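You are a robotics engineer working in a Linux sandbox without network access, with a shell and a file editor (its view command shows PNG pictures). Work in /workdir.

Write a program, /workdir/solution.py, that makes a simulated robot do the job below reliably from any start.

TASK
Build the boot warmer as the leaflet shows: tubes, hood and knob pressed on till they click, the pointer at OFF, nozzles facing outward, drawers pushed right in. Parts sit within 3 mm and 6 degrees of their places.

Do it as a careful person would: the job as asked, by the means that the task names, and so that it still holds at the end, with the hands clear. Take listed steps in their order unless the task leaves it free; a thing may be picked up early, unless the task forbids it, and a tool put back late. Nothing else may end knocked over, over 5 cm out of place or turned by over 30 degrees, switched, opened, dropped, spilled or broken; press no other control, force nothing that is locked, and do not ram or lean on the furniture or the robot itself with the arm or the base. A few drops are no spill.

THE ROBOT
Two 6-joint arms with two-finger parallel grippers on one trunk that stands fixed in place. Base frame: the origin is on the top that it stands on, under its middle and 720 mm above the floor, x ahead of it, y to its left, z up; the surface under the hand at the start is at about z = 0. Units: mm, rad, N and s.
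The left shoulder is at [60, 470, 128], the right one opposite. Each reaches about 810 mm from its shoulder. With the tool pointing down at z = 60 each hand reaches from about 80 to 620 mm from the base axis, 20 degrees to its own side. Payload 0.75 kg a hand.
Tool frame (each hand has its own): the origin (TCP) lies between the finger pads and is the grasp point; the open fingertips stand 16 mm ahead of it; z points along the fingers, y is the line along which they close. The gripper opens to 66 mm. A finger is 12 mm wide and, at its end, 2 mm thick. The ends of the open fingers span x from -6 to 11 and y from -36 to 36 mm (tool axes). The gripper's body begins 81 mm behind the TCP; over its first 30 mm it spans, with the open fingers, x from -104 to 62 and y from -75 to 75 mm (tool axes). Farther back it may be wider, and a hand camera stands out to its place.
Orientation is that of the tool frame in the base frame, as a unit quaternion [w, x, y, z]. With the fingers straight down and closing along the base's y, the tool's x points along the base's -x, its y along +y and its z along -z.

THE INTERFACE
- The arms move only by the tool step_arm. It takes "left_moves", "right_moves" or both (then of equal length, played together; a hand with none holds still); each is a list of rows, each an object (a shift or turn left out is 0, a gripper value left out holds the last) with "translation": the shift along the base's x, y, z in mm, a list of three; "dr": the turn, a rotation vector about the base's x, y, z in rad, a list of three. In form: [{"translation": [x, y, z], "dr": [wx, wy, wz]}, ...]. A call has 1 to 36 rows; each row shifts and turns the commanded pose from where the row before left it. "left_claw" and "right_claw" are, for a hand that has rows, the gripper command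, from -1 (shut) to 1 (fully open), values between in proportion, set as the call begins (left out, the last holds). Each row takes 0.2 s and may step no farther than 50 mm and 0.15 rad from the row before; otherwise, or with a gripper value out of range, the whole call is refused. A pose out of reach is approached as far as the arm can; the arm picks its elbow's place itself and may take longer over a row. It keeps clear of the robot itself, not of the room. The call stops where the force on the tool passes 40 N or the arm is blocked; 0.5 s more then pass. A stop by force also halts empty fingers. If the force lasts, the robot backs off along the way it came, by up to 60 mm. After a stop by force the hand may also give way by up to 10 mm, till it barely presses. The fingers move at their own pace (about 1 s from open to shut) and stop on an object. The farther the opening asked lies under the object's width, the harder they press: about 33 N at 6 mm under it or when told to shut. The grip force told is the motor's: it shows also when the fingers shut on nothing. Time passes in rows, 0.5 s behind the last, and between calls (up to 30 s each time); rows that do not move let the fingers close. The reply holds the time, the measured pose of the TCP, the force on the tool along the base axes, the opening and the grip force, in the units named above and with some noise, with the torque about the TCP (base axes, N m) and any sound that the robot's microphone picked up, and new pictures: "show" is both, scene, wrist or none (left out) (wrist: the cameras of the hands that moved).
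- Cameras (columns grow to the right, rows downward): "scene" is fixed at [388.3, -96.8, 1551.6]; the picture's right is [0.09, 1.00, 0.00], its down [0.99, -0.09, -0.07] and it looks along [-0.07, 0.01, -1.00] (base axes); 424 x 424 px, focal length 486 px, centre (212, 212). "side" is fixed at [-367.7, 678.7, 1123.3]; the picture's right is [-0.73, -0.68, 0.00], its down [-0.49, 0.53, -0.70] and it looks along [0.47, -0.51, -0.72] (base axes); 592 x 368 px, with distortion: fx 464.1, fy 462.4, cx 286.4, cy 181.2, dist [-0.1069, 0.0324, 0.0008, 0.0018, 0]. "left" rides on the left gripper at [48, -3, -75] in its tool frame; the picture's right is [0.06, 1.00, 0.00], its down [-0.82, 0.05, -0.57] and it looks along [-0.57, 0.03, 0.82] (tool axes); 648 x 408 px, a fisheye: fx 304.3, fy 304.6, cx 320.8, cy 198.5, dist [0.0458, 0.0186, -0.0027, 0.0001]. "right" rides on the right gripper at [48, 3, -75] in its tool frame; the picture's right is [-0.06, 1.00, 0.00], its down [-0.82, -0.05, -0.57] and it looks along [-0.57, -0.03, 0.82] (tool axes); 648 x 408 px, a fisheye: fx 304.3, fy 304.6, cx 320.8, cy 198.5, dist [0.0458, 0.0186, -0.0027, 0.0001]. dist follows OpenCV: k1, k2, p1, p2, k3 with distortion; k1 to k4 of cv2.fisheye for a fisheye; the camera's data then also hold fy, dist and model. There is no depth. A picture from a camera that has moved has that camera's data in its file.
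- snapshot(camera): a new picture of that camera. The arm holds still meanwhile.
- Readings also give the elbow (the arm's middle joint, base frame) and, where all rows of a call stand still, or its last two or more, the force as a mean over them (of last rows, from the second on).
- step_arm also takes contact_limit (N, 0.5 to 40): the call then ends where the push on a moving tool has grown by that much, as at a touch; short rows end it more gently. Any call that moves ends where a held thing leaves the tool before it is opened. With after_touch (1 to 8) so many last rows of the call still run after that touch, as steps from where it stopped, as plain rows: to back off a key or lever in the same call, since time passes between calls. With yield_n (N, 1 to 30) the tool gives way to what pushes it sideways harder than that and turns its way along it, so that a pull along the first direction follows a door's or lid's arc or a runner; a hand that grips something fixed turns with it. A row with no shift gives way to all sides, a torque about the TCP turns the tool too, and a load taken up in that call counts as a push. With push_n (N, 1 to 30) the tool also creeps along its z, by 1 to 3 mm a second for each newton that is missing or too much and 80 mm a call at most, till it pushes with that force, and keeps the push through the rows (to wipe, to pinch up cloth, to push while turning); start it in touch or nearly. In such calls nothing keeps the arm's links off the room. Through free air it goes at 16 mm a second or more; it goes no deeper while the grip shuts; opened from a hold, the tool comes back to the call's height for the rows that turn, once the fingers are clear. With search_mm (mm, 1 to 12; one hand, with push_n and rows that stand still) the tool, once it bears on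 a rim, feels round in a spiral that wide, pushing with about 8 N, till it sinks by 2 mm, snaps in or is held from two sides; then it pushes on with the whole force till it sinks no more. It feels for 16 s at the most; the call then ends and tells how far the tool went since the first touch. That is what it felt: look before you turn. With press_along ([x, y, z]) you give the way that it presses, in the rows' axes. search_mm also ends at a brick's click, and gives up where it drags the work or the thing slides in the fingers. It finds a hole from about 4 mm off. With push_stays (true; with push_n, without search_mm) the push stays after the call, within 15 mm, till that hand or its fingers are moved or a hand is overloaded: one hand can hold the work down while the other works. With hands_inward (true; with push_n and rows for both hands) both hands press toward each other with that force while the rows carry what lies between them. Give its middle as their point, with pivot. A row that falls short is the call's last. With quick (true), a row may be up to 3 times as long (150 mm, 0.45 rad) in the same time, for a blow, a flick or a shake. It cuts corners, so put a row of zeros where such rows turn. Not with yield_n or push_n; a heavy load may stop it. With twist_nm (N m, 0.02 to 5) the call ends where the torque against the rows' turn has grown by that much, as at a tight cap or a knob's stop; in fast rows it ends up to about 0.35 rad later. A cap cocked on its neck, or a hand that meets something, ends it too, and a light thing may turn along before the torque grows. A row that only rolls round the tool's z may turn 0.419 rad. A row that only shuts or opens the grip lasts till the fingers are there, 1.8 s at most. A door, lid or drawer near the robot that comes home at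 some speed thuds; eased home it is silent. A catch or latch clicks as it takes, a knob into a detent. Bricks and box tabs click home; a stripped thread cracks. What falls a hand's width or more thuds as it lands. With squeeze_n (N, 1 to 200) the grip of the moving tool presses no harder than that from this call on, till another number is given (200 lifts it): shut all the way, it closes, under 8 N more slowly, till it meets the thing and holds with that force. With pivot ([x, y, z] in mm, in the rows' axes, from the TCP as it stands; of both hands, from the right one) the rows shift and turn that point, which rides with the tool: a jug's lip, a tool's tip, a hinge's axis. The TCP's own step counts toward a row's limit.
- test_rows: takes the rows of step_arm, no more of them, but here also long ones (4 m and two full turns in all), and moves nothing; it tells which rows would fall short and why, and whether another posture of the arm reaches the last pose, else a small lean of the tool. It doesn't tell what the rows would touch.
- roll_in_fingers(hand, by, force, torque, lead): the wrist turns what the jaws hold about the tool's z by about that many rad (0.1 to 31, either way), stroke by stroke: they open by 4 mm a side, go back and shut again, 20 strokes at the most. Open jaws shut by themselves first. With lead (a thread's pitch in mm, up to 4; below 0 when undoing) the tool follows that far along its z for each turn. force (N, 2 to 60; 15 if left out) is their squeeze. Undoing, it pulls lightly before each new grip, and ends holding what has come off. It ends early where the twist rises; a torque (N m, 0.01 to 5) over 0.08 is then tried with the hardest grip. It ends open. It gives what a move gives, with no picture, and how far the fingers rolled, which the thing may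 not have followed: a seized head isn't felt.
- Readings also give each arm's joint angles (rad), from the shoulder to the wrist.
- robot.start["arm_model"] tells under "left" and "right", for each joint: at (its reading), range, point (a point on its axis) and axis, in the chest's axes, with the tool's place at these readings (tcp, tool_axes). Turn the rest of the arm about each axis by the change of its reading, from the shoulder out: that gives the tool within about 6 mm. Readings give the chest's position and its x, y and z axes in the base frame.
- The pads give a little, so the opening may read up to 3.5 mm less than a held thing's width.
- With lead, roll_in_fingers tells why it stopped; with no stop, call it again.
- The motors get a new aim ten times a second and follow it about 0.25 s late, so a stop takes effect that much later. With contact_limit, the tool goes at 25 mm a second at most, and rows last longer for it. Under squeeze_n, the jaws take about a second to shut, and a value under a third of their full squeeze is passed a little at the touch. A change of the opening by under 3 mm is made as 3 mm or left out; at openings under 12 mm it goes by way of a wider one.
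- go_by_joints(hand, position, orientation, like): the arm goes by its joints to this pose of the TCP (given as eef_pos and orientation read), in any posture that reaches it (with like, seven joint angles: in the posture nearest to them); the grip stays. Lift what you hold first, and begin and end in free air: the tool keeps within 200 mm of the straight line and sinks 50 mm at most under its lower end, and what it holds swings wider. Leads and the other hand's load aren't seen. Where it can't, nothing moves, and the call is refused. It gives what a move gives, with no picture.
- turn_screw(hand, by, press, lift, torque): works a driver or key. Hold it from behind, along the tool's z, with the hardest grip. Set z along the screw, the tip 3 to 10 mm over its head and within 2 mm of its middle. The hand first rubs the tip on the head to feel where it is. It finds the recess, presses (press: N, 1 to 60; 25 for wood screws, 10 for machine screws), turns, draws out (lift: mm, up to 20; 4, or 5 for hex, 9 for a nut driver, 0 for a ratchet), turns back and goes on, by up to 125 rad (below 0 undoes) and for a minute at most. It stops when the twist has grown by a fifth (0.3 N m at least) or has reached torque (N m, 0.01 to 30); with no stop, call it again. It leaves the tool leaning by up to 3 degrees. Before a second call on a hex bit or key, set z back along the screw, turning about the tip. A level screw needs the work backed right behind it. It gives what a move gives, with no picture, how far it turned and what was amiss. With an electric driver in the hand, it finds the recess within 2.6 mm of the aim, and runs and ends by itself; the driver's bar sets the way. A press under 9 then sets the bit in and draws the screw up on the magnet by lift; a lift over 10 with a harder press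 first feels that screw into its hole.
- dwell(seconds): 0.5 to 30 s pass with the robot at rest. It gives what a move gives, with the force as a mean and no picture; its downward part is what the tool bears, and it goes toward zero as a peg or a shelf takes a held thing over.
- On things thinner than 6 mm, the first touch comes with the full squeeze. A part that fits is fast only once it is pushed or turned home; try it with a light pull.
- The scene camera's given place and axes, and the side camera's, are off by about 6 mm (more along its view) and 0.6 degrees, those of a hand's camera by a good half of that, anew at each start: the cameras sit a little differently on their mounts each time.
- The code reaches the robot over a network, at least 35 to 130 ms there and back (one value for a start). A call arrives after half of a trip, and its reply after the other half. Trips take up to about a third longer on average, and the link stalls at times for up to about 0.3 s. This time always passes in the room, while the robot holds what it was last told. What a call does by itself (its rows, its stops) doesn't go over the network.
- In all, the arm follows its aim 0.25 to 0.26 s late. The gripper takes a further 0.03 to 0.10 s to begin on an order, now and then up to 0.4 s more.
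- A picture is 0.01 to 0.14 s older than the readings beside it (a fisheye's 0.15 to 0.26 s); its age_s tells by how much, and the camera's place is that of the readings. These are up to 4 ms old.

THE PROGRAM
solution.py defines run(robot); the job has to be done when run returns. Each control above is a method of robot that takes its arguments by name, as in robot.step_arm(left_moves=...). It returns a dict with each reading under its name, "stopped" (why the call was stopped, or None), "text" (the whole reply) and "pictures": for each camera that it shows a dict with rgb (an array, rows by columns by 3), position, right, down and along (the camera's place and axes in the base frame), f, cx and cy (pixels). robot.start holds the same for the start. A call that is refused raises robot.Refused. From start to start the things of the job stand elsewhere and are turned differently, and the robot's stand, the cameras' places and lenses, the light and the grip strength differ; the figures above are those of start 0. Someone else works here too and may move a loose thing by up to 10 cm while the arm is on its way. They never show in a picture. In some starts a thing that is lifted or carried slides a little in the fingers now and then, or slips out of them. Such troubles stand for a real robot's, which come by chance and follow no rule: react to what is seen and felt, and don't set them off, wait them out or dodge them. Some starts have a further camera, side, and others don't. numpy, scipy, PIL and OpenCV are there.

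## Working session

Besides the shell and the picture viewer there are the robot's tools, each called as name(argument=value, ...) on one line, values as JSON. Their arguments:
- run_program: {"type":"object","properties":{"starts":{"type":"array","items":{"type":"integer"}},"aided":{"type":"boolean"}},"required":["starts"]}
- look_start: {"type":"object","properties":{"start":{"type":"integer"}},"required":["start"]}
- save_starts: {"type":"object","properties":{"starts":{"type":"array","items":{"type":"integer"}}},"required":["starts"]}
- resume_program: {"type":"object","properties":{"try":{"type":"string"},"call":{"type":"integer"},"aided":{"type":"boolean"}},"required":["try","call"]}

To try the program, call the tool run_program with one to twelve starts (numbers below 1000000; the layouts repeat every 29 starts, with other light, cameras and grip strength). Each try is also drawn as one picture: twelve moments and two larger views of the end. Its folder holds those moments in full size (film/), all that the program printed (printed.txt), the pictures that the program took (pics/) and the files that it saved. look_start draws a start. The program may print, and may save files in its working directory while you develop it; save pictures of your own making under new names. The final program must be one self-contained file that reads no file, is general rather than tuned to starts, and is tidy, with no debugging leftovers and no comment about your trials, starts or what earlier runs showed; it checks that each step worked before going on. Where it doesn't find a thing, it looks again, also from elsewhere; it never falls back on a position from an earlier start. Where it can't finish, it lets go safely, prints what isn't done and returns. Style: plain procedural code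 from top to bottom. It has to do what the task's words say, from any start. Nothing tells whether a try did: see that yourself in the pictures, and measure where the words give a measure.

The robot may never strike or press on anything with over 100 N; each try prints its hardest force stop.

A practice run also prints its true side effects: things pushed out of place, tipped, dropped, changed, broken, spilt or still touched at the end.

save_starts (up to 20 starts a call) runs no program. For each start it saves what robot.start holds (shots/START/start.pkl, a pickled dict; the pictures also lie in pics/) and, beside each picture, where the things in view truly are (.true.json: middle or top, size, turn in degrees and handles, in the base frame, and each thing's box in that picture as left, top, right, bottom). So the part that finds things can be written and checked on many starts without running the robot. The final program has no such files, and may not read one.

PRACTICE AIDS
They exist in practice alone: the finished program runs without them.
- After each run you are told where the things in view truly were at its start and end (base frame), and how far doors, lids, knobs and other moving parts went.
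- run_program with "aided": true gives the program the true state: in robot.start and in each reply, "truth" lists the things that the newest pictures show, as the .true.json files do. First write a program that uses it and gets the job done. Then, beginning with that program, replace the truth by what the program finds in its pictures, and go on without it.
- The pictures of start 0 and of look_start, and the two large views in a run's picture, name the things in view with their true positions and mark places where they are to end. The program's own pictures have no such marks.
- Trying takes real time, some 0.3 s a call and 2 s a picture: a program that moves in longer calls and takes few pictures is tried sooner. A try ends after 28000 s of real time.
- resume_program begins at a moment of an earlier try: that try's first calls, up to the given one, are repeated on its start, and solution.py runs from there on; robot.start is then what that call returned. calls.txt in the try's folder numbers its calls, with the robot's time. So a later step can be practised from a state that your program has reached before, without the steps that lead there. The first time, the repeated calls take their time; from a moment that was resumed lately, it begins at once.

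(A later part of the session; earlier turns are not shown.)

```bash
cd /workdir && wc -l src/*.py dev/*.py && cat dev/ed.py dev/build.sh && cat src/10_geom.py src/50_motion.py
```

```text
   138 src/10_geom.py
    90 src/20_mesh.py
   183 src/30_vision.py
    33 src/35_hand.py
   160 src/40_things.py
   265 src/50_motion.py
   179 src/60_calibrate.py
   317 src/65_find.py
   208 src/70_plan.py
   322 src/80_handle.py
    80 src/90_main.py
    68 dev/ba1.py
    26 dev/ba2.py
    32 dev/ba3.py
    18 dev/cal24.py
    22 dev/data.py
    46 dev/dims.py
    31 dev/e1.py
    33 dev/e2.py
    49 dev/e3.py
    42 dev/e4.py
    97 dev/e5.py
    17 dev/e6.py
    11 dev/e7.py
     7 dev/ed.py
    38 dev/fitdims.py
    44 dev/fitfix.py
    26 dev/fitparts.py
    59 dev/kin.py
    28 dev/km1.py
    16 dev/km2.py
    19 dev/lib.py
    62 dev/logged.py
    21 dev/maps.py
    25 dev/run.py
    27 dev/vis0.py
    40 dev/x_hood.py
  2879 total
def sub(f,a,b,n=1):
    f='/workdir/src/'+[g for g in __import__('os').listdir('/workdir/src') if g.startswith(f)][0]
    s=open(f).read(); assert s.count(a)>=1,(f,a); assert n==0 or s.count(a)==1,('many',f,a); open(f,'w').write(s.replace(a,b))
def redo(f,name,new):
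    f='/workdir/src/'+[g for g in __import__('os').listdir('/workdir/src') if g.startswith(f)][0]
    s=open(f).read(); i=s.index('\ndef '+name+'(')+1; j=s.find('\n\n\n',i); j=len(s)-1 if j<0 else j
    open(f,'w').write(s[:i]+new.strip('\n')+s[j:] if new.strip() else s[:i].rstrip('\n')+s[j:])
cd /workdir; cat src/*.py dev/logged.py "$@" > solution.py; python3 -m py_compile solution.py
"""Builds the boot warmer with two arms and their hand cameras.

All places are kept in the frame of the work board: its origin lies on the table under the middle of
the base, x points away from the robot and y to the left. Each arm is first calibrated against that
frame. Parts are found and measured by fitting their shapes to the edges in the pictures.
Units are mm, rad, N and s; a pose is a 4 x 4 matrix.
"""
from contextlib import suppress

import cv2
import numpy as np
from scipy.sparse.csgraph import dijkstra
from scipy.spatial import ConvexHull, cKDTree
from scipy.spatial.transform import Rotation

X, Y, Z = np.eye(3)
DEG = np.pi / 180
SIDE = {"left": 1, "right": -1}
OTHER = {"left": "right", "right": "left"}


class Record:
    """A bundle of named values."""

    def __init__(self, **values):
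        vars(self).update(values)


# ---------------------------------------------------------------- poses

def rot(vector):
    return cv2.Rodrigues(np.array(vector, float))[0]


def rotvec(R):
    return Rotation.from_matrix(R).as_rotvec()


def norm(v):
    return np.sqrt(np.einsum("...i,...i", v, v))


def unit(v):
    return v / (norm(v)[..., None] + 1e-12)


def pose(place=(0, 0, 0), turn=(0, 0, 0)):
    T = np.eye(4)
    T[:3, :3] = rot(turn)
    T[:3, 3] = place
    return T


def frame(place, z, y):
    """The pose whose z axis is z and whose y axis lies nearest to y."""
    z = unit(z)
    y = unit(y - z * (z @ y))
    T = pose(place)
    T[:3, :3] = np.column_stack([np.cross(y, z), y, z])
    return T


invert = np.linalg.inv


def apply(T, points):
    return np.asarray(points) @ T[..., :3, :3].swapaxes(-1, -2) + (T[:3, 3] if T.ndim == 2 else T[..., None, :3, 3])


def twist(six):
    return pose(six[3:], six[:3])


def untwist(T):
    return np.r_[rotvec(T[:3, :3]), T[:3, 3]]


def angle(a, b):
    return np.arccos(np.clip(unit(a) @ unit(b), -1, 1))


def grid(*axes):
    return np.stack(np.meshgrid(*axes, indexing="ij"), -1).reshape(-1, len(axes))


# ---------------------------------------------------------------- the arms

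UPPER_ARM, ELBOW_SET, FOREARM, HAND = 300.0, 59.55, 300.0, 199.8
JOINT_LOW = np.array([-2.4, -1.7, 0.62, -2.9, 0.25, -2.95])
JOINT_HIGH = np.array([2.4, 1.15, 2.95, 2.9, 2.12, 2.95])
JOINT_SLACK = np.array([2.2, 10.5, 5.5, 3, 2.5, 2.5]) / 1000
JOINT_STIFFNESS = np.array([100, 320, 240, 63, 110, 30])


def about(axis, angles):
    """Poses turned by these angles about the x, y or z axis (0, 1 or 2)."""
    T = np.tile(np.eye(4), np.shape(angles) + (1, 1))
    i, j = (axis + 1) % 3, (axis + 2) % 3
    T[..., i, i] = T[..., j, j] = np.cos(angles)
    T[..., j, i], T[..., i, j] = np.sin(angles), -np.sin(angles)
    return T


def links(q):
    """Poses of the elbow, the wrist and the tool for the joint angles q, seen from the shoulder."""
    elbow = about(2, q[..., 0]) @ about(1, q[..., 1]) @ pose([ELBOW_SET, 0, UPPER_ARM]) @ about(1, q[..., 2])
    wrist = elbow @ pose(FOREARM * Z) @ about(2, q[..., 3]) @ about(1, q[..., 4])
    return elbow, wrist, wrist @ about(2, q[..., 5]) @ pose(HAND * Z)


def joints_for(T):
    """Joint angles for tool poses seen from the shoulder; out of reach, the elbow comes out straight."""
    x, y, z = np.moveaxis(T[..., :3, 3] - HAND * T[..., :3, 2], -1, 0)
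    upper, bend = np.hypot(ELBOW_SET, UPPER_ARM), np.arctan2(ELBOW_SET, UPPER_ARM)
    fold = np.arccos(np.clip((x * x + y * y + z * z - upper ** 2 - FOREARM ** 2) / (2 * upper * FOREARM), -1, 1))
    waist, elbow = np.arctan2(y, x), fold + bend
    shoulder = np.arctan2(np.hypot(x, y), z) - np.arctan2(FOREARM * np.sin(fold), upper + FOREARM * np.cos(fold)) - bend
    M = about(1, -shoulder - elbow) @ about(2, -waist) @ T
    return np.stack([waist, shoulder, elbow, np.arctan2(M[..., 1, 2], M[..., 0, 2]),
                     np.arccos(np.clip(M[..., 2, 2], -1, 1)), np.arctan2(M[..., 2, 1], -M[..., 2, 0])], -1)


def shoulder_of(hand):
    return pose([60, 470 * SIDE[hand], 128])


def read_tool(reply, hand):
    w, x, y, z = reply[hand + "_orientation"]
    return pose(reply[hand + "_eef_pos"], Rotation.from_quat([x, y, z, w]).as_rotvec())


def read_joints(reply, hand):
    """The six joint angles, signed alike for both arms and refined by the finer reading of the tool's place."""
    q = np.array(reply[hand + "_joint angles"])[[0, 1, 3, 4, 5, 6]]
    q[[0, 3, 5]] *= -SIDE[hand]
    miss = np.array(reply[hand + "_eef_pos"]) - (shoulder_of(hand) @ links(q)[2])[:3, 3]
    slopes = (links(q + np.eye(6) * 1e-3)[2] - links(q)[2])[:, :3, 3].T
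    return q + 1e-3 * slopes.T @ np.linalg.solve(slopes @ slopes.T + 0.01 * np.eye(3), miss)


# ---------------------------------------------------------------- keeping clear

BENCH_END, LEAFLET_FOOT = 615.0, 168.0
HALVES = {"left": np.array([[-340, -50], [230, 630]]), "right": np.array([[-340, -630], [230, 50]])}


def prism_gap(out, above):
    return np.hypot(np.maximum(out, 0), np.maximum(above, 0)) + np.minimum(np.maximum(out, above), 0)


def support_gap(work, points):
    """How far points lie from the table, the board with its holders, and the base."""
    x, y, z = np.moveaxis(apply(invert(work.board).astype(points.dtype), points), -1, 0)
    gaps = [z, prism_gap(np.maximum(np.abs(x) - 145, np.abs(y) - 420), z - BOARD_TOP),
            prism_gap(np.abs(np.hypot(x - 78, np.abs(np.abs(y) - 255) - 40) - 15.6) - 2.5, z - HOLDER_TOP),
            prism_gap(np.abs(np.hypot(np.abs(x - 67.5) - 37.5, np.abs(y) - 385) - 16.3) - 2.5, z - HOLDER_TOP)]
    x, y, z = np.moveaxis(apply(invert(work.base).astype(points.dtype), points), -1, 0)
    gaps += [prism_gap(np.hypot(np.maximum(np.abs(x) - 65, 0), np.maximum(np.abs(y) - 115, 0)) - 15, z - BASE_TOP),
             prism_gap(np.maximum(np.abs(x - 22) - 36, np.abs(y) - 25.5), z - WELL_TOP),
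             prism_gap(np.hypot(x - SPINDLE[0], y) - 3, z - 90)]
    return np.minimum.reduce(gaps)


def leaflet_gap(points):
    return np.maximum(0.81 * (LEAFLET_FOOT - points[..., 0]) + 0.59 * points[..., 2], points[..., 2] - 280)


def room_gap(work, points, leeway=0):
    """How far points lie from the leaflets (given some leeway), the cloth between them, the wall, and the robot's mast and feet."""
    x, y, z = np.moveaxis(points, -1, 0)
    gaps = [leaflet_gap(points) + leeway, prism_gap(np.maximum(195 - x, np.abs(y) - 100), z - 50) + leeway,
            y + BENCH_END, np.hypot(x - work.mast[0], y - work.mast[1]) - 60]
    for arm in work.arms.values():
        out = np.hypot(x - arm.stand[0, 3], y - arm.stand[1, 3])
        gaps += [prism_gap(out - 104, z - 20), prism_gap(out - 55, z - 170)]
    return np.minimum.reduce(gaps)


def part_cloud(work, but=()):
    """A search tree over the surfaces of the parts that lie or stand somewhere, with each point's normal and part."""
    parts = [part for part in work.parts if part not in but]
    tree = cKDTree(np.vstack([[[0, 0, -1000.0]], *[apply(part.T, part.kind.points) for part in parts]]), balanced_tree=False)
    normals = np.vstack([Z, *[part.kind.normals @ part.T[:3, :3].T for part in parts]])
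    owners = np.repeat(np.array([None, *parts], object), [1, *[len(part.kind.points) for part in parts]])
    return Record(tree=tree, normals=normals, owners=owners)


def nearest(cloud, points, reach):
    """For each point, the distance and the number of the cloud's nearest point; 100 and 0 where none is within reach."""
    distances, numbers = np.full(points.shape[:-1], 100.0), np.zeros(points.shape[:-1], int)
    low = points[..., 2] < cloud.tree.maxes[2] + reach
    distances[low], numbers[low] = cloud.tree.query(points[low], distance_upper_bound=reach)
    return np.minimum(distances, 100), numbers % cloud.tree.n


def gaps(work, arm, qs, opening, cloud, load=np.zeros((0, 3))):
    """For each posture: the least room toward fixed things; and for each point of the arm: its room toward the nearest part, and that part."""
    elbow, wrist, tool = (arm.stand @ T for T in links(qs + arm.offsets))
    groups = [(hand_points(opening), tool, 0), (BODY_POINTS, tool, 7), (load, tool, 0),
              (FOREARM_POINTS, elbow, 42), (WRIST_POINTS, wrist, 45), ([-ELBOW_SET * X], elbow @ about(1, -qs[:, 2]), 48)]
    points = np.concatenate([apply(T, group) for group, T, _ in groups], 1)
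    radii = np.concatenate([np.full(len(group), radius) for group, _, radius in groups])
    loose, numbers = np.concatenate([nearest(cloud, points[:, radii < 10], 28), nearest(cloud, points[:, radii > 10], 70)], 2)
    points = points.astype(np.float32)
    fixed = np.minimum.reduce([support_gap(work, points), room_gap(work, points, 16 * (radii == 0)), points[..., 2] - work.unseen_height]) - radii
    as_read = apply(links(qs)[2], np.vstack([groups[0][0], groups[1][0]]))
    guarded = prism_gap(np.hypot(as_read[..., 0], as_read[..., 1]) - 113, as_read[..., 2] + 43)
    return np.minimum(fixed.min(1), guarded.min(1)), loose - radii, cloud.owners[numbers.astype(int)]


# ---------------------------------------------------------------- moving

class Trouble(Exception):
    """A step did not work."""


class NoWay(Trouble):
    """The arm has no free way to where it should go, and has not moved."""


def tool_pose(arm, q=None):
    return arm.stand @ links((arm.q if q is None else q) + arm.offsets)[2]


def solve(arm, T):
    return joints_for(invert(arm.stand) @ T) - arm.offsets


def strain(qs):
    """The cost of postures: it grows toward the joints' limits and is infinite beyond them."""
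    room = np.minimum(qs - JOINT_LOW, JOINT_HIGH - qs)
    return np.where(room.min(-1) > 0, (ramp(room, 0.4, 0) ** 2) @ [1, 1, 1.5, 1, 1.5, 1], np.inf)


def within_limits(qs):
    return (qs > JOINT_LOW - 0.09).all() and (qs < JOINT_HIGH + 0.09).all()


def take_readings(work, reply):
    for arm in work.arms.values():
        arm.q, arm.opening = read_joints(reply, arm.hand), reply[arm.hand + "_opening"]
        arm.force = np.array(reply[arm.hand + "_ft_force"])


def step(work, arm, rows, opening=None, **options):
    if opening is not None:
        options[arm.hand + "_claw"] = float(np.clip(opening / 33 - 1, -1, 1))
    try:
        reply = work.robot.step_arm(**{arm.hand + "_moves": rows}, **options)
    except work.robot.Refused as refusal:
        raise Trouble(str(refusal)) from None
    take_readings(work, reply)
    work.clicks += any(line.startswith("heard") and "snap" in line for line in reply["text"].splitlines())
    if reply["stopped"]:
        arm.lead = np.zeros(6)
        raise Trouble(reply["stopped"])
    return reply


def drive(work, arm, commands, picture=False, **options):
    """Moves the command as from the first of these postures through the others; returns the reply."""
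    rows, start, tools = [], arm.q, links(np.array(commands))[2]
    for a, b in zip(tools, tools[1:]):
        shift, turn = b[:3, 3] - a[:3, 3], rotvec(b[:3, :3] @ a[:3, :3].T)
        count = int(max(norm(shift) / 49, norm(turn) / 0.148)) + 1
        rows += [{"translation": (shift / count).tolist(), "dr": (turn / count).tolist()}] * count
    rows += [{}, {}] * picture
    while len(rows) > 36:
        step(work, arm, rows[:34], **options)
        rows = rows[34:]
    reply = step(work, arm, rows, show="wrist" if picture else "none", **options)
    arm.lead = arm.lead + commands[-1] - commands[0] - (arm.q - start)
    return reply


def steer(work, arm, postures, touching=False, **options):
    """Goes through postures on straight lines in joint space, leading each joint by what its friction holds back.

    arm.lead is how far the command lies ahead of the joints. In free air, any more of it than friction explains is sag.
    """
    path = [arm.q]
    for q in postures:
        tools = links(np.linspace(path[-1], q, 21))[2]
        turns = Rotation.from_matrix(tools[1:, :3, :3] @ tools[:-1, :3, :3].swapaxes(1, 2)).magnitude()
        effort = np.maximum(np.maximum(norm(np.diff(tools[:, :3, 3], axis=0)) / 34, turns / 0.115), np.abs(q - path[-1]).max() / 4)
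        run = np.r_[0, np.cumsum(effort + 1e-9)]
        shares = np.interp(np.linspace(0, run[-1], int(run[-1]) + 2)[1:], run, np.linspace(0, 1, 21))
        path += list(path[-1] + shares[:, None] * (q - path[-1]))
    commands, lead = [arm.q], np.clip(arm.lead, -JOINT_SLACK, JOINT_SLACK) * (not touching)
    for before, after in zip(path, path[1:]):
        lead = np.where(np.abs(after - before) > 0.0012, np.sign(after - before) * JOINT_SLACK, lead)
        commands.append(after + lead - arm.lead)
    reply = drive(work, arm, commands, **options)
    if not touching:
        arm.lead = np.clip(arm.lead, -JOINT_SLACK, JOINT_SLACK)
    return reply


def glide(work, arm, T, pace=0.5, **options):
    """Takes the tool to the pose T on a straight line."""
    now = tool_pose(arm)
    shift, turn = T[:3, 3] - now[:3, 3], rotvec(now[:3, :3].T @ T[:3, :3])
    shares = np.linspace(0, 1, int(max(norm(shift) / (33 * pace), norm(turn) / (0.11 * pace))) + 2)[1:]
    postures = solve(arm, np.array([pose(shift * share) @ now @ pose(turn=turn * share) for share in shares]))
    if np.abs(np.diff([arm.q, *postures], axis=0)).max() > 0.6 or (postures[:, 2] < 0.35).any():
        raise NoWay("the arm cannot go straight there")
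    return steer(work, arm, postures, **options)


def settle(work, arm, T, point=np.zeros(3), within=(1, 1, 1), tries=6):
    """Corrects the tool's pose until a point that rides with it is this near its aim, along the board's axes."""
    for _ in range(tries):
        now = tool_pose(arm)
        miss = norm((apply(now, point) - apply(T, point)) / within)
        if miss < 1 and norm(rotvec(now[:3, :3] @ T[:3, :3].T)) < 0.015:
            return True
        if norm(arm.force) > 14:
            raise Trouble("something is in the way")
        glide(work, arm, T)
    return False


def rest_posture(arm, roll):
    """The arm drawn up over its own end of the bench."""
    return np.array([-0.3 * SIDE[arm.hand], -0.15, 1.25, 0, 1.7, roll])


def route(work, arm, goal, opening, load=np.zeros((0, 3)), but=()):
    """Postures on a short, free way to the posture goal, or None."""
    cloud = part_cloud(work, but)

    def room(qs):
        fixed, loose, _ = gaps(work, arm, qs, opening, cloud, load)
        return np.minimum(fixed, loose.min(1))

    def length(a, b):
        return np.abs((a - b) * [500, 500, 400, 200, 250, 130]).sum(-1)

    def needed(qs):
        return np.minimum(np.minimum(ends[0] + climb * length(qs, arm.q), ends[1] + climb * length(qs, goal)) - 2, 10 + 100 * climb)

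    def search(vias):
        vias = vias[strain(vias) < np.inf]
        stops = np.vstack([arm.q, goal, vias[room(vias) > needed(vias)]])
        lengths, checked = length(stops[:, None], stops) + 60, np.eye(len(stops), dtype=bool)
        for _ in range(150):
            before = dijkstra(lengths, indices=1, return_predecessors=True)[1]
            if before[0] < 0:
                break
            way = [0]
            while way[-1] != 1:
                way.append(before[way[-1]])
            for i, j in zip(way, way[1:]):
                qs = np.linspace(stops[i], stops[j], int(lengths[i, j] / 28) + 4)[1:-1]
                if not checked[i, j] and any((room(qs[k::4]) < needed(qs[k::4])).any() for k in (2, 0, 1, 3)):
                    lengths[i, j] = lengths[j, i] = 0
                    break
                checked[i, j] = checked[j, i] = True
            else:
                return stops[way[1:]]
        return None

    ends, near, far = room(np.array([arm.q, goal])), [], []
    if ends[1] < -5 or not within_limits(goal):
        return None
    for q in (arm.q, goal):
        tool = tool_pose(arm, q)
        inward = unit(tool[:3, 3] * [-1, -1, 0])
        shifts = [45 * Z, 100 * Z, 170 * Z, -50 * tool[:3, 2], 60 * Z - 70 * tool[:3, 2], 150 * Z - 90 * tool[:3, 2], 90 * (Z + inward)]
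        near += [via for via in solve(arm, np.array([pose(shift) @ tool for shift in shifts])) if np.abs(via - q).max() < 1.5]
        far += [np.r_[q[0], -0.5, 1.5, q[3:]], np.r_[q[0], -0.1, 1.2, q[3:]], np.r_[q[0], -0.1, 1.2, 0, 1.5, q[5]]]
        far += [rest_posture(arm, q[5]), np.r_[-0.7 * SIDE[arm.hand], -0.1, 1.2, q[3:]]]
    vias = np.array(near + far)
    for more, climb in ((0, 0.1), (20, 0.04), (50, 0.01)):
        others = np.vstack([[arm.q, goal] * 4, vias])[work.dice.integers(len(vias) + 8, size=more)]
        way = search(np.vstack([vias, others + work.dice.normal([0, -0.1, 0, 0, 0, 0], 0.2, (more, 6))]))
        if way is not None:
            return way
    return None


def travel(work, arm, goal, opening=None, **options):
    """Takes the arm, with what it holds, through free air to the posture goal."""
    load = apply(arm.held.in_hand, arm.held.kind.few) if arm.held else np.zeros((0, 3))
    way = route(work, arm, goal, max(arm.opening, opening or 0), load, [arm.held])
    if way is None:
        raise NoWay("no free way")
    return steer(work, arm, way, opening=opening, **options)


def press(work, arm, force):
    """Shifts the command by as much as the tool's push on what it touches differs from this force."""
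    slopes = (tool_pose(arm, arm.q + 1e-3 * np.eye(6)) - tool_pose(arm))[:, :3] @ [*PINCH, 1]
    drive(work, arm, [arm.q, arm.q + slopes @ (force + arm.force) / JOINT_STIFFNESS])


def ease(work, arm):
    """Lets the arm bear on nothing."""
    steer(work, arm, [arm.q], touching=True)
    for _ in range(4):
        if norm(arm.force) > 4.5:
            press(work, arm, np.zeros(3))
    arm.lead = np.zeros(6)
```

```bash
cd /workdir && cat src/80_handle.py
```

```text
# ---------------------------------------------------------------- handling the parts

SLIPS = [pose([x, 0, z], turn * Y) for x, z, turn in grid(np.arange(-8, 9, 4), np.arange(-15, 11, 5), np.arange(-2, 3) * 0.22)]
PECKS = sorted(grid(*[1.5 * np.arange(-2, 3)] * 2), key=lambda offset: norm(offset * [1, 1.1]))[:21]


def is_holding(arm):
    return arm.held is not None and arm.opening > 0.6 * arm.held.width


def held_pose(arm):
    return tool_pose(arm) @ arm.held.in_hand


def sight_held(arm, view):
    """Measures how the held part lies in the fingers; if it fits worse than before, tries the ways it may have slipped."""
    def from_pose(start, reaches, spacing=3):
        return fit(part.kind.model, start, [view], [0.02, 0.04, 0.02, 1, 0.6, 1], reaches, pinch, spacing=spacing)

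    if not is_holding(arm):
        raise Trouble("it has slipped out")
    part, pinch, fine = arm.held, view.tool @ pose(PINCH), (5, 3.5, 2.5, 2)
    T = view.tool @ part.in_hand
    found = likeliest([from_pose(T, fine), from_pose(T, (14, 9, *fine))], 0.02)
    if not 0 < 0.9 * part.met_in_hand < found.met or norm(found.moved * [30, 30, 30, 1, 1, 1]) > 1.5:
        centred = pose(-PINCH - Y * apply(part.in_hand, part.pinched)[1]) @ part.in_hand
        rough, starts = [from_pose(pinch @ slip @ centred, (16, 10, 5), 9) for slip in SLIPS], []
        for tried in sorted(rough, key=lambda tried: -tried.gain):
            if len(starts) < 8 and all(norm(apply(tried.T, part.kind.hull) - apply(start, part.kind.hull)).max() > 2 for start in starts):
                starts.append(tried.T)
        found = likeliest([found, *[from_pose(start, fine) for start in starts]], 0.04)
    note("   held", "%.2f" % found.met, int(found.gain), six(pose(-PINCH) @ invert(view.tool) @ found.T @ invert(part.in_hand) @ pose(PINCH)), "open", arm.opening, off(part.kind, found.T))  #D
    keep(view, part.kind, found.T)  #D
    if found.met > max(0.25, 0.65 * part.met_in_hand):
        part.in_hand, part.met_in_hand = invert(view.tool) @ found.T, found.met
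    part.T = view.tool @ part.in_hand


def sight_support(work, views, place):
    """Measures the base or the board where a berth lies on it; returns the berth's pose as these views see it."""
    on_base = place.seat or place.T[2, 3] > BASE_TOP - 10
    if not (on_base or place.holder):
        return place.T
    local = invert(work.base if on_base else work.board) @ place.T
    seen = (sight_base if on_base else sight_board)(work, views, place.T[:3, 3])
    if seen is None:
        raise Trouble("its place is not where it was")
    place.T = (work.base if on_base else work.board) @ local
    return seen @ local


def take(work, leg):
    """Grips a part; returns False, with the hand still open, if it lies elsewhere than the plan had it."""
    arm, part, views = leg.arm, leg.part, []
    park(work, work.arms[OTHER[arm.hand]])
    tool, part.T = leg.start.tool, part.T @ leg.start.turn
    for back in (60, 30):
        if views:
            glide(work, arm, tool @ pose(-45 * Z))
            reply = glide(work, arm, tool @ pose(-back * Z), picture=True)
        else:
            reply = travel(work, arm, solve(arm, tool @ pose(-back * Z)), leg.start.opening, picture=True)
        views.append(look(arm, reply))
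        found = measure_again(work, part, views)
        if len(views) > 1:
            alone = measure_again(work, part, views[1:])
            found = alone if alone.met > found.met + 0.12 else found
        note("   seen %.2f" % found.met, six(pose(-apply(part.T, part.kind.middle)) @ found.T @ invert(part.T) @ pose(apply(part.T, part.kind.middle))), off(part.kind, found.T))  #D
        keep(views[-1], part.kind, found.T)  #D
        tool = found.T @ part.kind.grips[leg.grip]
        change = untwist(invert(leg.start.tool) @ tool)
        elsewhere = norm(change[3:]) > 7 or norm(change[:3]) > 0.2
        if found.met < (CLEAR_FIT if elsewhere else 0.3):
            raise Trouble("it is not where it was")
        part.T = found.T
        if elsewhere:
            return False
    settle(work, arm, tool @ pose(-12 * Z), PINCH, (1.5, 1.5, 2), 3)
    if not settle(work, arm, tool, PINCH, (1.2, 1.2, 1.2), 4) and norm(tool_pose(arm)[:3, 3] - tool[:3, 3]) > 4:
        raise Trouble("the fingers do not get round it")
    part.in_hand, part.met_in_hand = invert(tool_pose(arm)) @ part.T, 0
    part.width, part.pinched = part.kind.widths[leg.grip], apply(part.kind.grips[leg.grip], PINCH)
    note("   at", six(invert(tool) @ tool_pose(arm)), arm.force)  #D
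    step(work, arm, [{}] * 7, 0)
    note("   shut", arm.opening, part.width, arm.force)  #D
    if abs(arm.opening + 1 - part.width) > 4.5:
        raise Trouble("the grip is wrong")
    arm.held = part
    return True


def lift(work, arm):
    """Raises the held part, at first in short steps that end if it sticks."""
    tool = tool_pose(arm)
    for height in (6, 12, 20):
        glide(work, arm, pose(height * Z) @ tool, 0.2)
        if arm.force[2] < -16:
            raise Trouble("it is stuck")
    sight_held(arm, look(arm, glide(work, arm, pose(LIFT) @ tool, picture=True)))


def distance_to(arm, T, outward):
    """How far the held part still has to go to the pose T."""
    point = apply(invert(arm.held.in_hand), PINCH)
    return (apply(tool_pose(arm), PINCH) - apply(T, point)) @ outward


def feed(work, arm, T, outward):
    """Moves the held part on toward the pose T, and a little beyond, in short steps until it bears on something."""
    aim, free, upright = distance_to(arm, T, outward), min(arm.force @ outward, 2), outward[2] > 0.5
    while aim > -9:
        aim -= 3 if not upright and (aim < 9 or aim > 60) else 5
        glide(work, arm, pose(aim * outward) @ T @ invert(arm.held.in_hand), 0.2, touching=True)
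        lag = distance_to(arm, T, outward) - aim
        note("      feed %.1f lag %.1f" % (aim, lag), (held_pose(arm) - T)[:3, 3], arm.force)  #D
        if lag > (11 if upright else 7) or (arm.force @ outward - free > 6 and lag > 1):
            break


def feel_way_in(work, arm, T, tip):
    """Rubs the held part round on the rim that it bears on; if it sinks in, rights it and moves it on."""
    before = apply(held_pose(arm), tip)
    with suppress(Trouble):
        step(work, arm, [{}], push_n=9, search_mm=3.5, press_along=[0, 0, -1])
    after = apply(held_pose(arm), tip)
    ease(work, arm)
    note("      felt", after - before, (held_pose(arm) - T)[:3, 3], six(held_pose(arm) @ invert(T))[:3])  #D
    if after[2] < before[2] - 1:
        T = pose((apply(held_pose(arm), tip) - apply(T, tip)) * [1, 1, 0]) @ T
        glide(work, arm, pose(distance_to(arm, T, Z) * Z) @ T @ invert(arm.held.in_hand), 0.1, touching=True)
        feed(work, arm, T, Z)


def push_home(work, arm, T, place, tip):
    """Pushes the held part into a berth from its mouth; returns whether it has got there."""
    outward, clicks = unit(place.out), work.clicks
    upright, has_to_click = outward[2] > 0.5, place.seat and place.seat.clicks and not arm.held.seat
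    entered = HOOD_ENTERED if arm.held.kind is HOOD else norm(place.out) - 4
    feed(work, arm, T, outward)
    if not (place.seat or place.holder):
        ease(work, arm)
        return True
    if upright and distance_to(arm, T, outward) > entered and work.clicks == clicks:
        feel_way_in(work, arm, T, tip)
    for force in (12, 18, 24, 29, 33) if has_to_click else (12, 14, 16) if upright else (7, 8, 8):
        left = distance_to(arm, T, outward)
        if (work.clicks > clicks if has_to_click else left < 1.5) or left < -6 or (force > 12 and left > entered + 1):
            break
        press(work, arm, -force * outward)
        note("      press", force, (held_pose(arm) - T)[:3, 3], arm.force, six(held_pose(arm) @ invert(T))[:3])  #D
        if 4 < distance_to(arm, T, outward) < left - 1.5 and work.clicks == clicks:
            feed(work, arm, T, outward)
    ease(work, arm)
    note("      eased", (held_pose(arm) - T)[:3, 3], arm.force)  #D
    return work.clicks > clicks if has_to_click else distance_to(arm, T, outward) < 4.5


def draw_back(work, arm, T, place):
    """Takes the held part out of a berth that it has entered; returns False if it sits fast."""
    outward = unit(place.out)
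    for aim in np.arange(distance_to(arm, T, outward) + 5, norm(place.out) + 6, 5):
        glide(work, arm, pose(aim * outward) @ T @ invert(arm.held.in_hand), 0.2, touching=True)
        if arm.force @ outward < -10 - 6 * outward[2]:
            feed(work, arm, T, outward)
            ease(work, arm)
            return False
    return True


def lowest_point(kind, T, outward):
    heights = apply(T, kind.hull) @ outward
    return kind.hull[heights < heights.min() + 1.5].mean(0)


def check_room(work, arm, T, place):
    """Makes sure that the hand can still bring the part to the pose T as it now holds it."""
    qs = solve(arm, np.array([T, pose(place.out) @ T]) @ invert(arm.held.in_hand))
    fixed, loose, _ = gaps(work, arm, qs, arm.opening, part_cloud(work, [arm.held]))
    if not within_limits(qs) or min(fixed.min(), loose.min()) < -3:
        raise Trouble("it has slipped too far in the fingers")


def put(work, arm, place, turn):
    """Brings the held part to a berth; where it strikes the rim, it tries again a little to one side."""
    part, outward, views = arm.held, unit(place.out), []
    across, tip = frame(np.zeros(3), outward, X)[:3, :2], lowest_point(part.kind, place.T @ turn, outward)
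    upright = outward[2] > 0.5
    reply = travel(work, arm, solve(arm, pose(place.way + 55 * Z * (not upright)) @ place.T @ turn @ invert(part.in_hand)), picture=True)
    for attempt, offset in enumerate([np.zeros(2), *PECKS[:5 if upright else None]]):
        views.append(look(arm, reply))
        sight_held(arm, views[-1])
        T = pose(across @ offset / (1 + upright)) @ sight_support(work, views[:1] + views[1:][-1:], place) @ turn
        check_room(work, arm, T, place)
        mouth = pose(place.out + 5 * outward) @ T @ invert(part.in_hand)
        if attempt:
            settle(work, arm, mouth, apply(part.in_hand, tip), 0.5 + 1.5 * np.abs(outward))
            note("   mouth", offset, apply(held_pose(arm), tip) - apply(T, tip), arm.force)  #D
            if push_home(work, arm, T, place, tip) or not draw_back(work, arm, T, place):
                return
        elif not upright:
            glide(work, arm, pose(17 * outward) @ mouth)
        reply = glide(work, arm, pose(4 * outward) @ mouth, picture=True)
    raise Trouble("it does not go in")


def straighten(work, arm, place, turn):
    """Turns and pushes the held part, which sits badly on its seat, into place."""
    part, outward = arm.held, unit(place.out)
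    view = look(arm, glide(work, arm, tool_pose(arm), picture=True))
    sight_held(arm, view)
    T = sight_support(work, [view], place) @ turn
    for _ in range(3):
        glide(work, arm, pose(distance_to(arm, T, outward) * outward) @ T @ invert(part.in_hand), 0.2)
    push_home(work, arm, T, place, lowest_point(part.kind, T, outward))


def let_go(work, arm, opening):
    """Opens the fingers and draws them back; returns the pictures taken on the way."""
    if is_holding(arm):
        arm.held.T = held_pose(arm)
    arm.held = None
    step(work, arm, [{}] * 5, opening)
    tool = tool_pose(arm)
    glide(work, arm, tool @ pose(-12 * Z), 0.2)
    return [look(arm, glide(work, arm, tool @ pose(-back * Z), picture=True)) for back in (30, 60)]


def check_seat(work, seat, views):
    """Notes how far the part on a seat is off, in shares of what is allowed; returns False if it is not seen there."""
    part, base = seat.part, sight_base(work, views, apply(work.base, seat.T[:3, 3]))
    found = measure_again(work, part, views)
    off_seat = untwist(invert((work.base if base is None else base) @ seat.T) @ found.T)
    note("   placed", part.kind.name, "%.2f" % found.met, off_seat * [57.3, 57.3, 57.3, 1, 1, 1], off(part.kind, found.T))  #D
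    keep(views[-1], part.kind, found.T)  #D
    if base is None or found.met < 0.4 or norm(off_seat[3:]) > 14:
        return False
    part.T = work.base @ invert(base) @ found.T
    out = 0 if seat.clicks else off_seat[3:] @ seat.T[:3, :3].T @ unit(seat.out)
    seat.misfit = max(out / 3, abs(off_seat[2]) / (6 * DEG) * (part.kind in (KNOB, NOZZLE)))
    return True


def inspect(work, seats):
    """Looks at the parts on these seats, each from its own side; one that is not there counts as lost."""
    for arm in work.arms.values():
        mine = [seat for seat in seats if seat.part and (seat.T[1, 3] >= 0) == (arm.hand == "left")]
        for count in (4, 6):
            if mine:
                spots = np.array([apply(work.base @ seat.T, seat.kind.middle) + seat.out / 2 for seat in mine])
                views = list(tour(work, arm, spots, count, (170, 260)))
                mine = [seat for seat in mine if views and not check_seat(work, seat, views)]
        for seat in [seat for seat in mine if not seat.clicks]:
            work.parts.remove(seat.part)
            seat.part = None


def deliver(work, arm, end):
    """Puts the held part at the end of a leg, lets go and checks where it is."""
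    part, seat = arm.held, end.place.seat
    (straighten if part.seat else put)(work, arm, end.place, end.turn)
    if seat:
        part.seat, seat.part, seat.misfit = seat, part, 0
    views = let_go(work, arm, end.opening)
    if not seat:
        found = measure_again(work, part, views)
        note("   left %.2f" % found.met, off(part.kind, found.T))  #D
        part.T = found.T
        if found.met < 0.4:
            review(work, around(part.T[:3, 3], 130), 6)
    elif seat.kind not in (HOOD, *TUBES) and not check_seat(work, seat, views):
        inspect(work, [seat])


def carry(work, leg):
    """Carries out one leg of a plan."""
    if take(work, leg):
        if not leg.part.seat:
            lift(work, leg.arm)
        deliver(work, leg.arm, leg.end)


def set_down(work, arm):
    """Puts the held part into a holder or on a flat place; failing that, lowers it where it is."""
    part = arm.held
    for _ in range(3):
        end = way_out(work, arm) if is_holding(arm) else None
        if end:
            try:
                deliver(work, arm, end)
            except Trouble:
                work.failures.append((arm.hand, apply(end.place.T, part.kind.middle), end.tool))
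                ease(work, arm)
    if is_holding(arm):
        T = held_pose(arm)
        feed(work, arm, pose(-apply(T, part.kind.hull)[:, 2].min() * Z) @ T, Z)
        ease(work, arm)
        let_go(work, arm, min(part.width + 14, 66))


def recover(work, leg):
    """Gets the hand free after a leg has failed, and looks where the parts now are."""
    arm, part = leg.arm, leg.part
    end = leg.end if arm.held else leg.start
    work.failures.append((arm.hand, apply(end.place.T, part.kind.middle), end.tool))
    ease(work, arm)
    place = apply(held_pose(arm) if arm.held else part.T, part.kind.middle)
    if is_holding(arm) and not part.seat and norm(tool_pose(arm)[:3, 3] - leg.start.tool[:3, 3]) > 15:
        set_down(work, arm)
    if arm.held and not is_holding(arm) and not part.seat:
        place = tool_pose(arm)[:3, 3]
        work.parts.remove(part)
    if min(norm((tool_pose(arm) - end.tool)[:3, 3]) for end in (leg.start, leg.end)) < 45:
        let_go(work, arm, end.opening)
    elif arm.held:
        arm.held = None
        step(work, arm, [{}] * 5, 66)
    if part.seat:
        inspect(work, [part.seat])
    elif part.kind in review(work, around(place, 150), 7):
        search_bench(work, [part.kind])
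```

```bash
cd /workdir && cat src/90_main.py dev/logged.py
```

```text
# ---------------------------------------------------------------- the job

def fill(work, seats):
    """Does one step of the leaflet."""
    kind, patience = seats[0].kind, 10 + 5 * len(seats)
    while patience > 0:
        patience -= 1
        free = [seat for seat in seats if not seat.part]
        crooked = [seat for seat in seats if seat.part and seat.misfit > 0.8 and seat.mended < 3]
        parts = [part for part in work.parts if part.kind is kind and not part.seat]
        leg = None
        try:
            if crooked:
                crooked[0].mended += 1
                leg = regrip(work, crooked[0])
            elif not free:
                return
            elif parts:
                leg = choose(work, parts, free)
            else:
                patience -= 4
                search_bench(work, [kind])
                continue
            note("== #%d t=%.0f" % (work.robot.n, work.robot.last["time"]), leg.part.kind.name, leg.arm.hand, "cost %.1f" % leg.cost, "grip", leg.grip, "from", apply(leg.part.T, leg.part.kind.middle), "to", "MEND" if crooked else "seat" if leg.end.place.seat else "holder" if leg.end.place.holder else "flat", leg.end.place.T[:3, 3])  #D
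            checkpoint(work)  #D
            carry(work, leg)
        except Trouble as trouble:
            print(f"{(leg.part.kind if leg else kind).name}: {trouble}; trying again")
            note("!! TROUBLE #%d" % work.robot.n, trouble)  #D
            with suppress(Trouble):
                if leg:
                    recover(work, leg)
                elif parts and not crooked:
                    patience -= 3
                    review(work, around(parts[0].T[:3, 3], 150), 7)
            if any(arm.held for arm in work.arms.values()):
                break
    raise Trouble(f"the {kind.name} could not be fitted")


def wind_up(work):
    """Lets go of what is held, draws the arms back and tells what is not done."""
    for arm in work.arms.values():
        with suppress(Trouble):
            if is_holding(arm):
                set_down(work, arm)
            arm.held = None
            if work.mast is not None:
                park(work, arm)
    for seat in work.seats:
        if not seat.part or seat.misfit > 1:
            print(f"not done: a {seat.kind.name} is {'not in its exact place' if seat.part else 'not fitted'}")


def run(robot):
    robot = Logged(robot)  #D
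    steps = leaflet_steps()
    work = Record(robot=robot, arms={}, parts=[], seats=[seat for seats in steps for seat in seats], failures=[], clicks=0,
                  board=np.eye(4), base=np.eye(4), mast=None, unseen_height=175, dice=np.random.default_rng(0))
    robot.work = work  #D
    try:
        restore(work) or (set_up(work), take_stock(work))  #D
        #F set_up(work)
        #F take_stock(work)
        for seats in steps:
            fill(work, seats)
        note("== #%d inspect" % work.robot.n)  #D
        checkpoint(work)  #D
        inspect(work, [seat for seat in work.seats if seat.kind in (DRAWER, KNOB, NOZZLE)])
        for seats in steps:
            fill(work, seats)
    except Trouble as trouble:
        print(trouble)
        note("!! GAVE UP", trouble)  #D
    except Exception:  #D
        note("!! CRASH", traceback.format_exc())  #D
    wind_up(work)
    finish(work)  #D


import pickle,time,traceback,os,glob,resource
np.set_printoptions(precision=1,suppress=True,linewidth=200)
STATE={}
def note(*a):
    open('out.txt','a').write(' '.join(map(str,a))+'\n')
def six(T): return untwist(T)*[57.3,57.3,57.3,1,1,1]
def off(kind,T):
    r=STATE['robot']; ts=r.truth; w=r.work
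    B=[t for t in r.truth0 if 'board' in t['name']]
    if not B: return ''
    c=apply(T,kind.middle)+[*B[0]['centre'][:2],0]
    ts=[t for t in ts if kind.name.split()[-1] in t['name'] and kind.name.split()[0] in t['name']]
    if not ts: return 'truth?'
    t=min(ts,key=lambda t:norm(t['centre']-c)); return 'err%s yaw %.0f/%.0f tilt %.0f/%.0f'%(c-t['centre'],np.degrees(np.arctan2(T[1,0],T[0,0])),t['yaw'],np.degrees(np.arccos(np.clip(T[2,2],-1,1))),t['tilt'])
def keep(view,what,T):
    r=STATE['robot']; name=getattr(what,'name',None) or ('board' if what is BOARD else 'base')
    pickle.dump(dict(n=r.n,name=name,T=T,camera=view.camera,tool=view.tool,opening=view.opening,lens=view.lens,jpg=cv2.imencode('.png',np.clip(view.colour*170,0,255).astype(np.uint8))[1] if False else None,
        pic=r.pics,truth=r.truth,base=r.work.base,parts=[(p.kind.name,p.T) for p in r.work.parts]),open('keep.pkl','ab'))
KN={k.name:k for k,n in KINDS}
def checkpoint(work):
    d=dict(n=work.robot.n,time=work.robot.last['time'],arms={h:dict(vars(a),held=None) for h,a in work.arms.items()},parts=[(p.kind.name,p.T,p.met,work.seats.index(p.seat) if p.seat else None) for p in work.parts],
        rest={k:getattr(work,k) for k in ('board','base','mast','unseen_height','failures')},truth0=work.robot.truth0,q=[work.robot.last[h+'_eef_pos'] for h in SIDE])
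    pickle.dump(d,open('check.pkl','ab'))
def loads(f):
    f=open(f,'rb')
    while True:
        try: yield pickle.load(f)
        except EOFError: return
def restore(work):
    st=work.robot.start
    if st['time']<1: return False
    best=None
    for f in sorted(glob.glob('/workdir/runs/*/check.pkl')):
        for d in loads(f):
            e=abs(d['time']-st['time'])+np.abs(np.array(d['q'])-[st[h+'_eef_pos'] for h in SIDE]).sum()
            if best is None or e<=best[0]: best=e,d,f
    e,d,f=best; note('restored',f,d['n'],e)
    work.arms={h:Record(**a) for h,a in d['arms'].items()}; vars(work).update(d['rest']); work.robot.truth0=d['truth0']; work.robot.n=d['n']
    for n,T,met,k in d['parts']:
        p=Record(kind=KN[n],T=T,met=met,seat=None if k is None else work.seats[k]); work.parts.append(p)
        if p.seat: p.seat.part=p
    take_readings(work,st); return True
def finish(work):
    r=work.robot; note('END #%d t=%.0f cpu=%.0f mem=%.0f'%(r.n,r.last['time'],time.process_time(),resource.getrusage(0).ru_maxrss/1e3),[s.kind.name for s in work.seats if not s.part])
    pickle.dump(r.log,open('log.pkl','wb'))
class Logged:
    def __init__(s,robot):
        s.robot=robot; s.start=robot.start; s.Refused=robot.Refused; s.log=[]; s.n=0; s.last=robot.start; s.pics=0; s.truth=s.truth0=robot.start.get('truth',[]); STATE['robot']=s
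    def __getattr__(s,name):
        def f(**k):
            r=getattr(s.robot,name)(**k); s.n+=1; r2=dict(r)
            if 'time' in r: s.last=r
            if r.get('pictures'): s.pics+=1; s.truth=r.get('truth',[])
            if not s.truth0 or not any('board' in t['name'] for t in s.truth0): s.truth0=s.truth
            r2['pictures']={c:dict(p,rgb=None) for c,p in r.get('pictures',{}).items()}
            s.log.append((name,k,r2))
            extra=[l for l in r['text'].split('\n') if not l.startswith(('left','right','time','chest','stop','hardest','taken','scene','side','pictures')) and l.strip()]
            if extra or r['stopped']: note('   #%d'%s.n,r['stopped'],str(extra)[:200])
            return r
        return f
```

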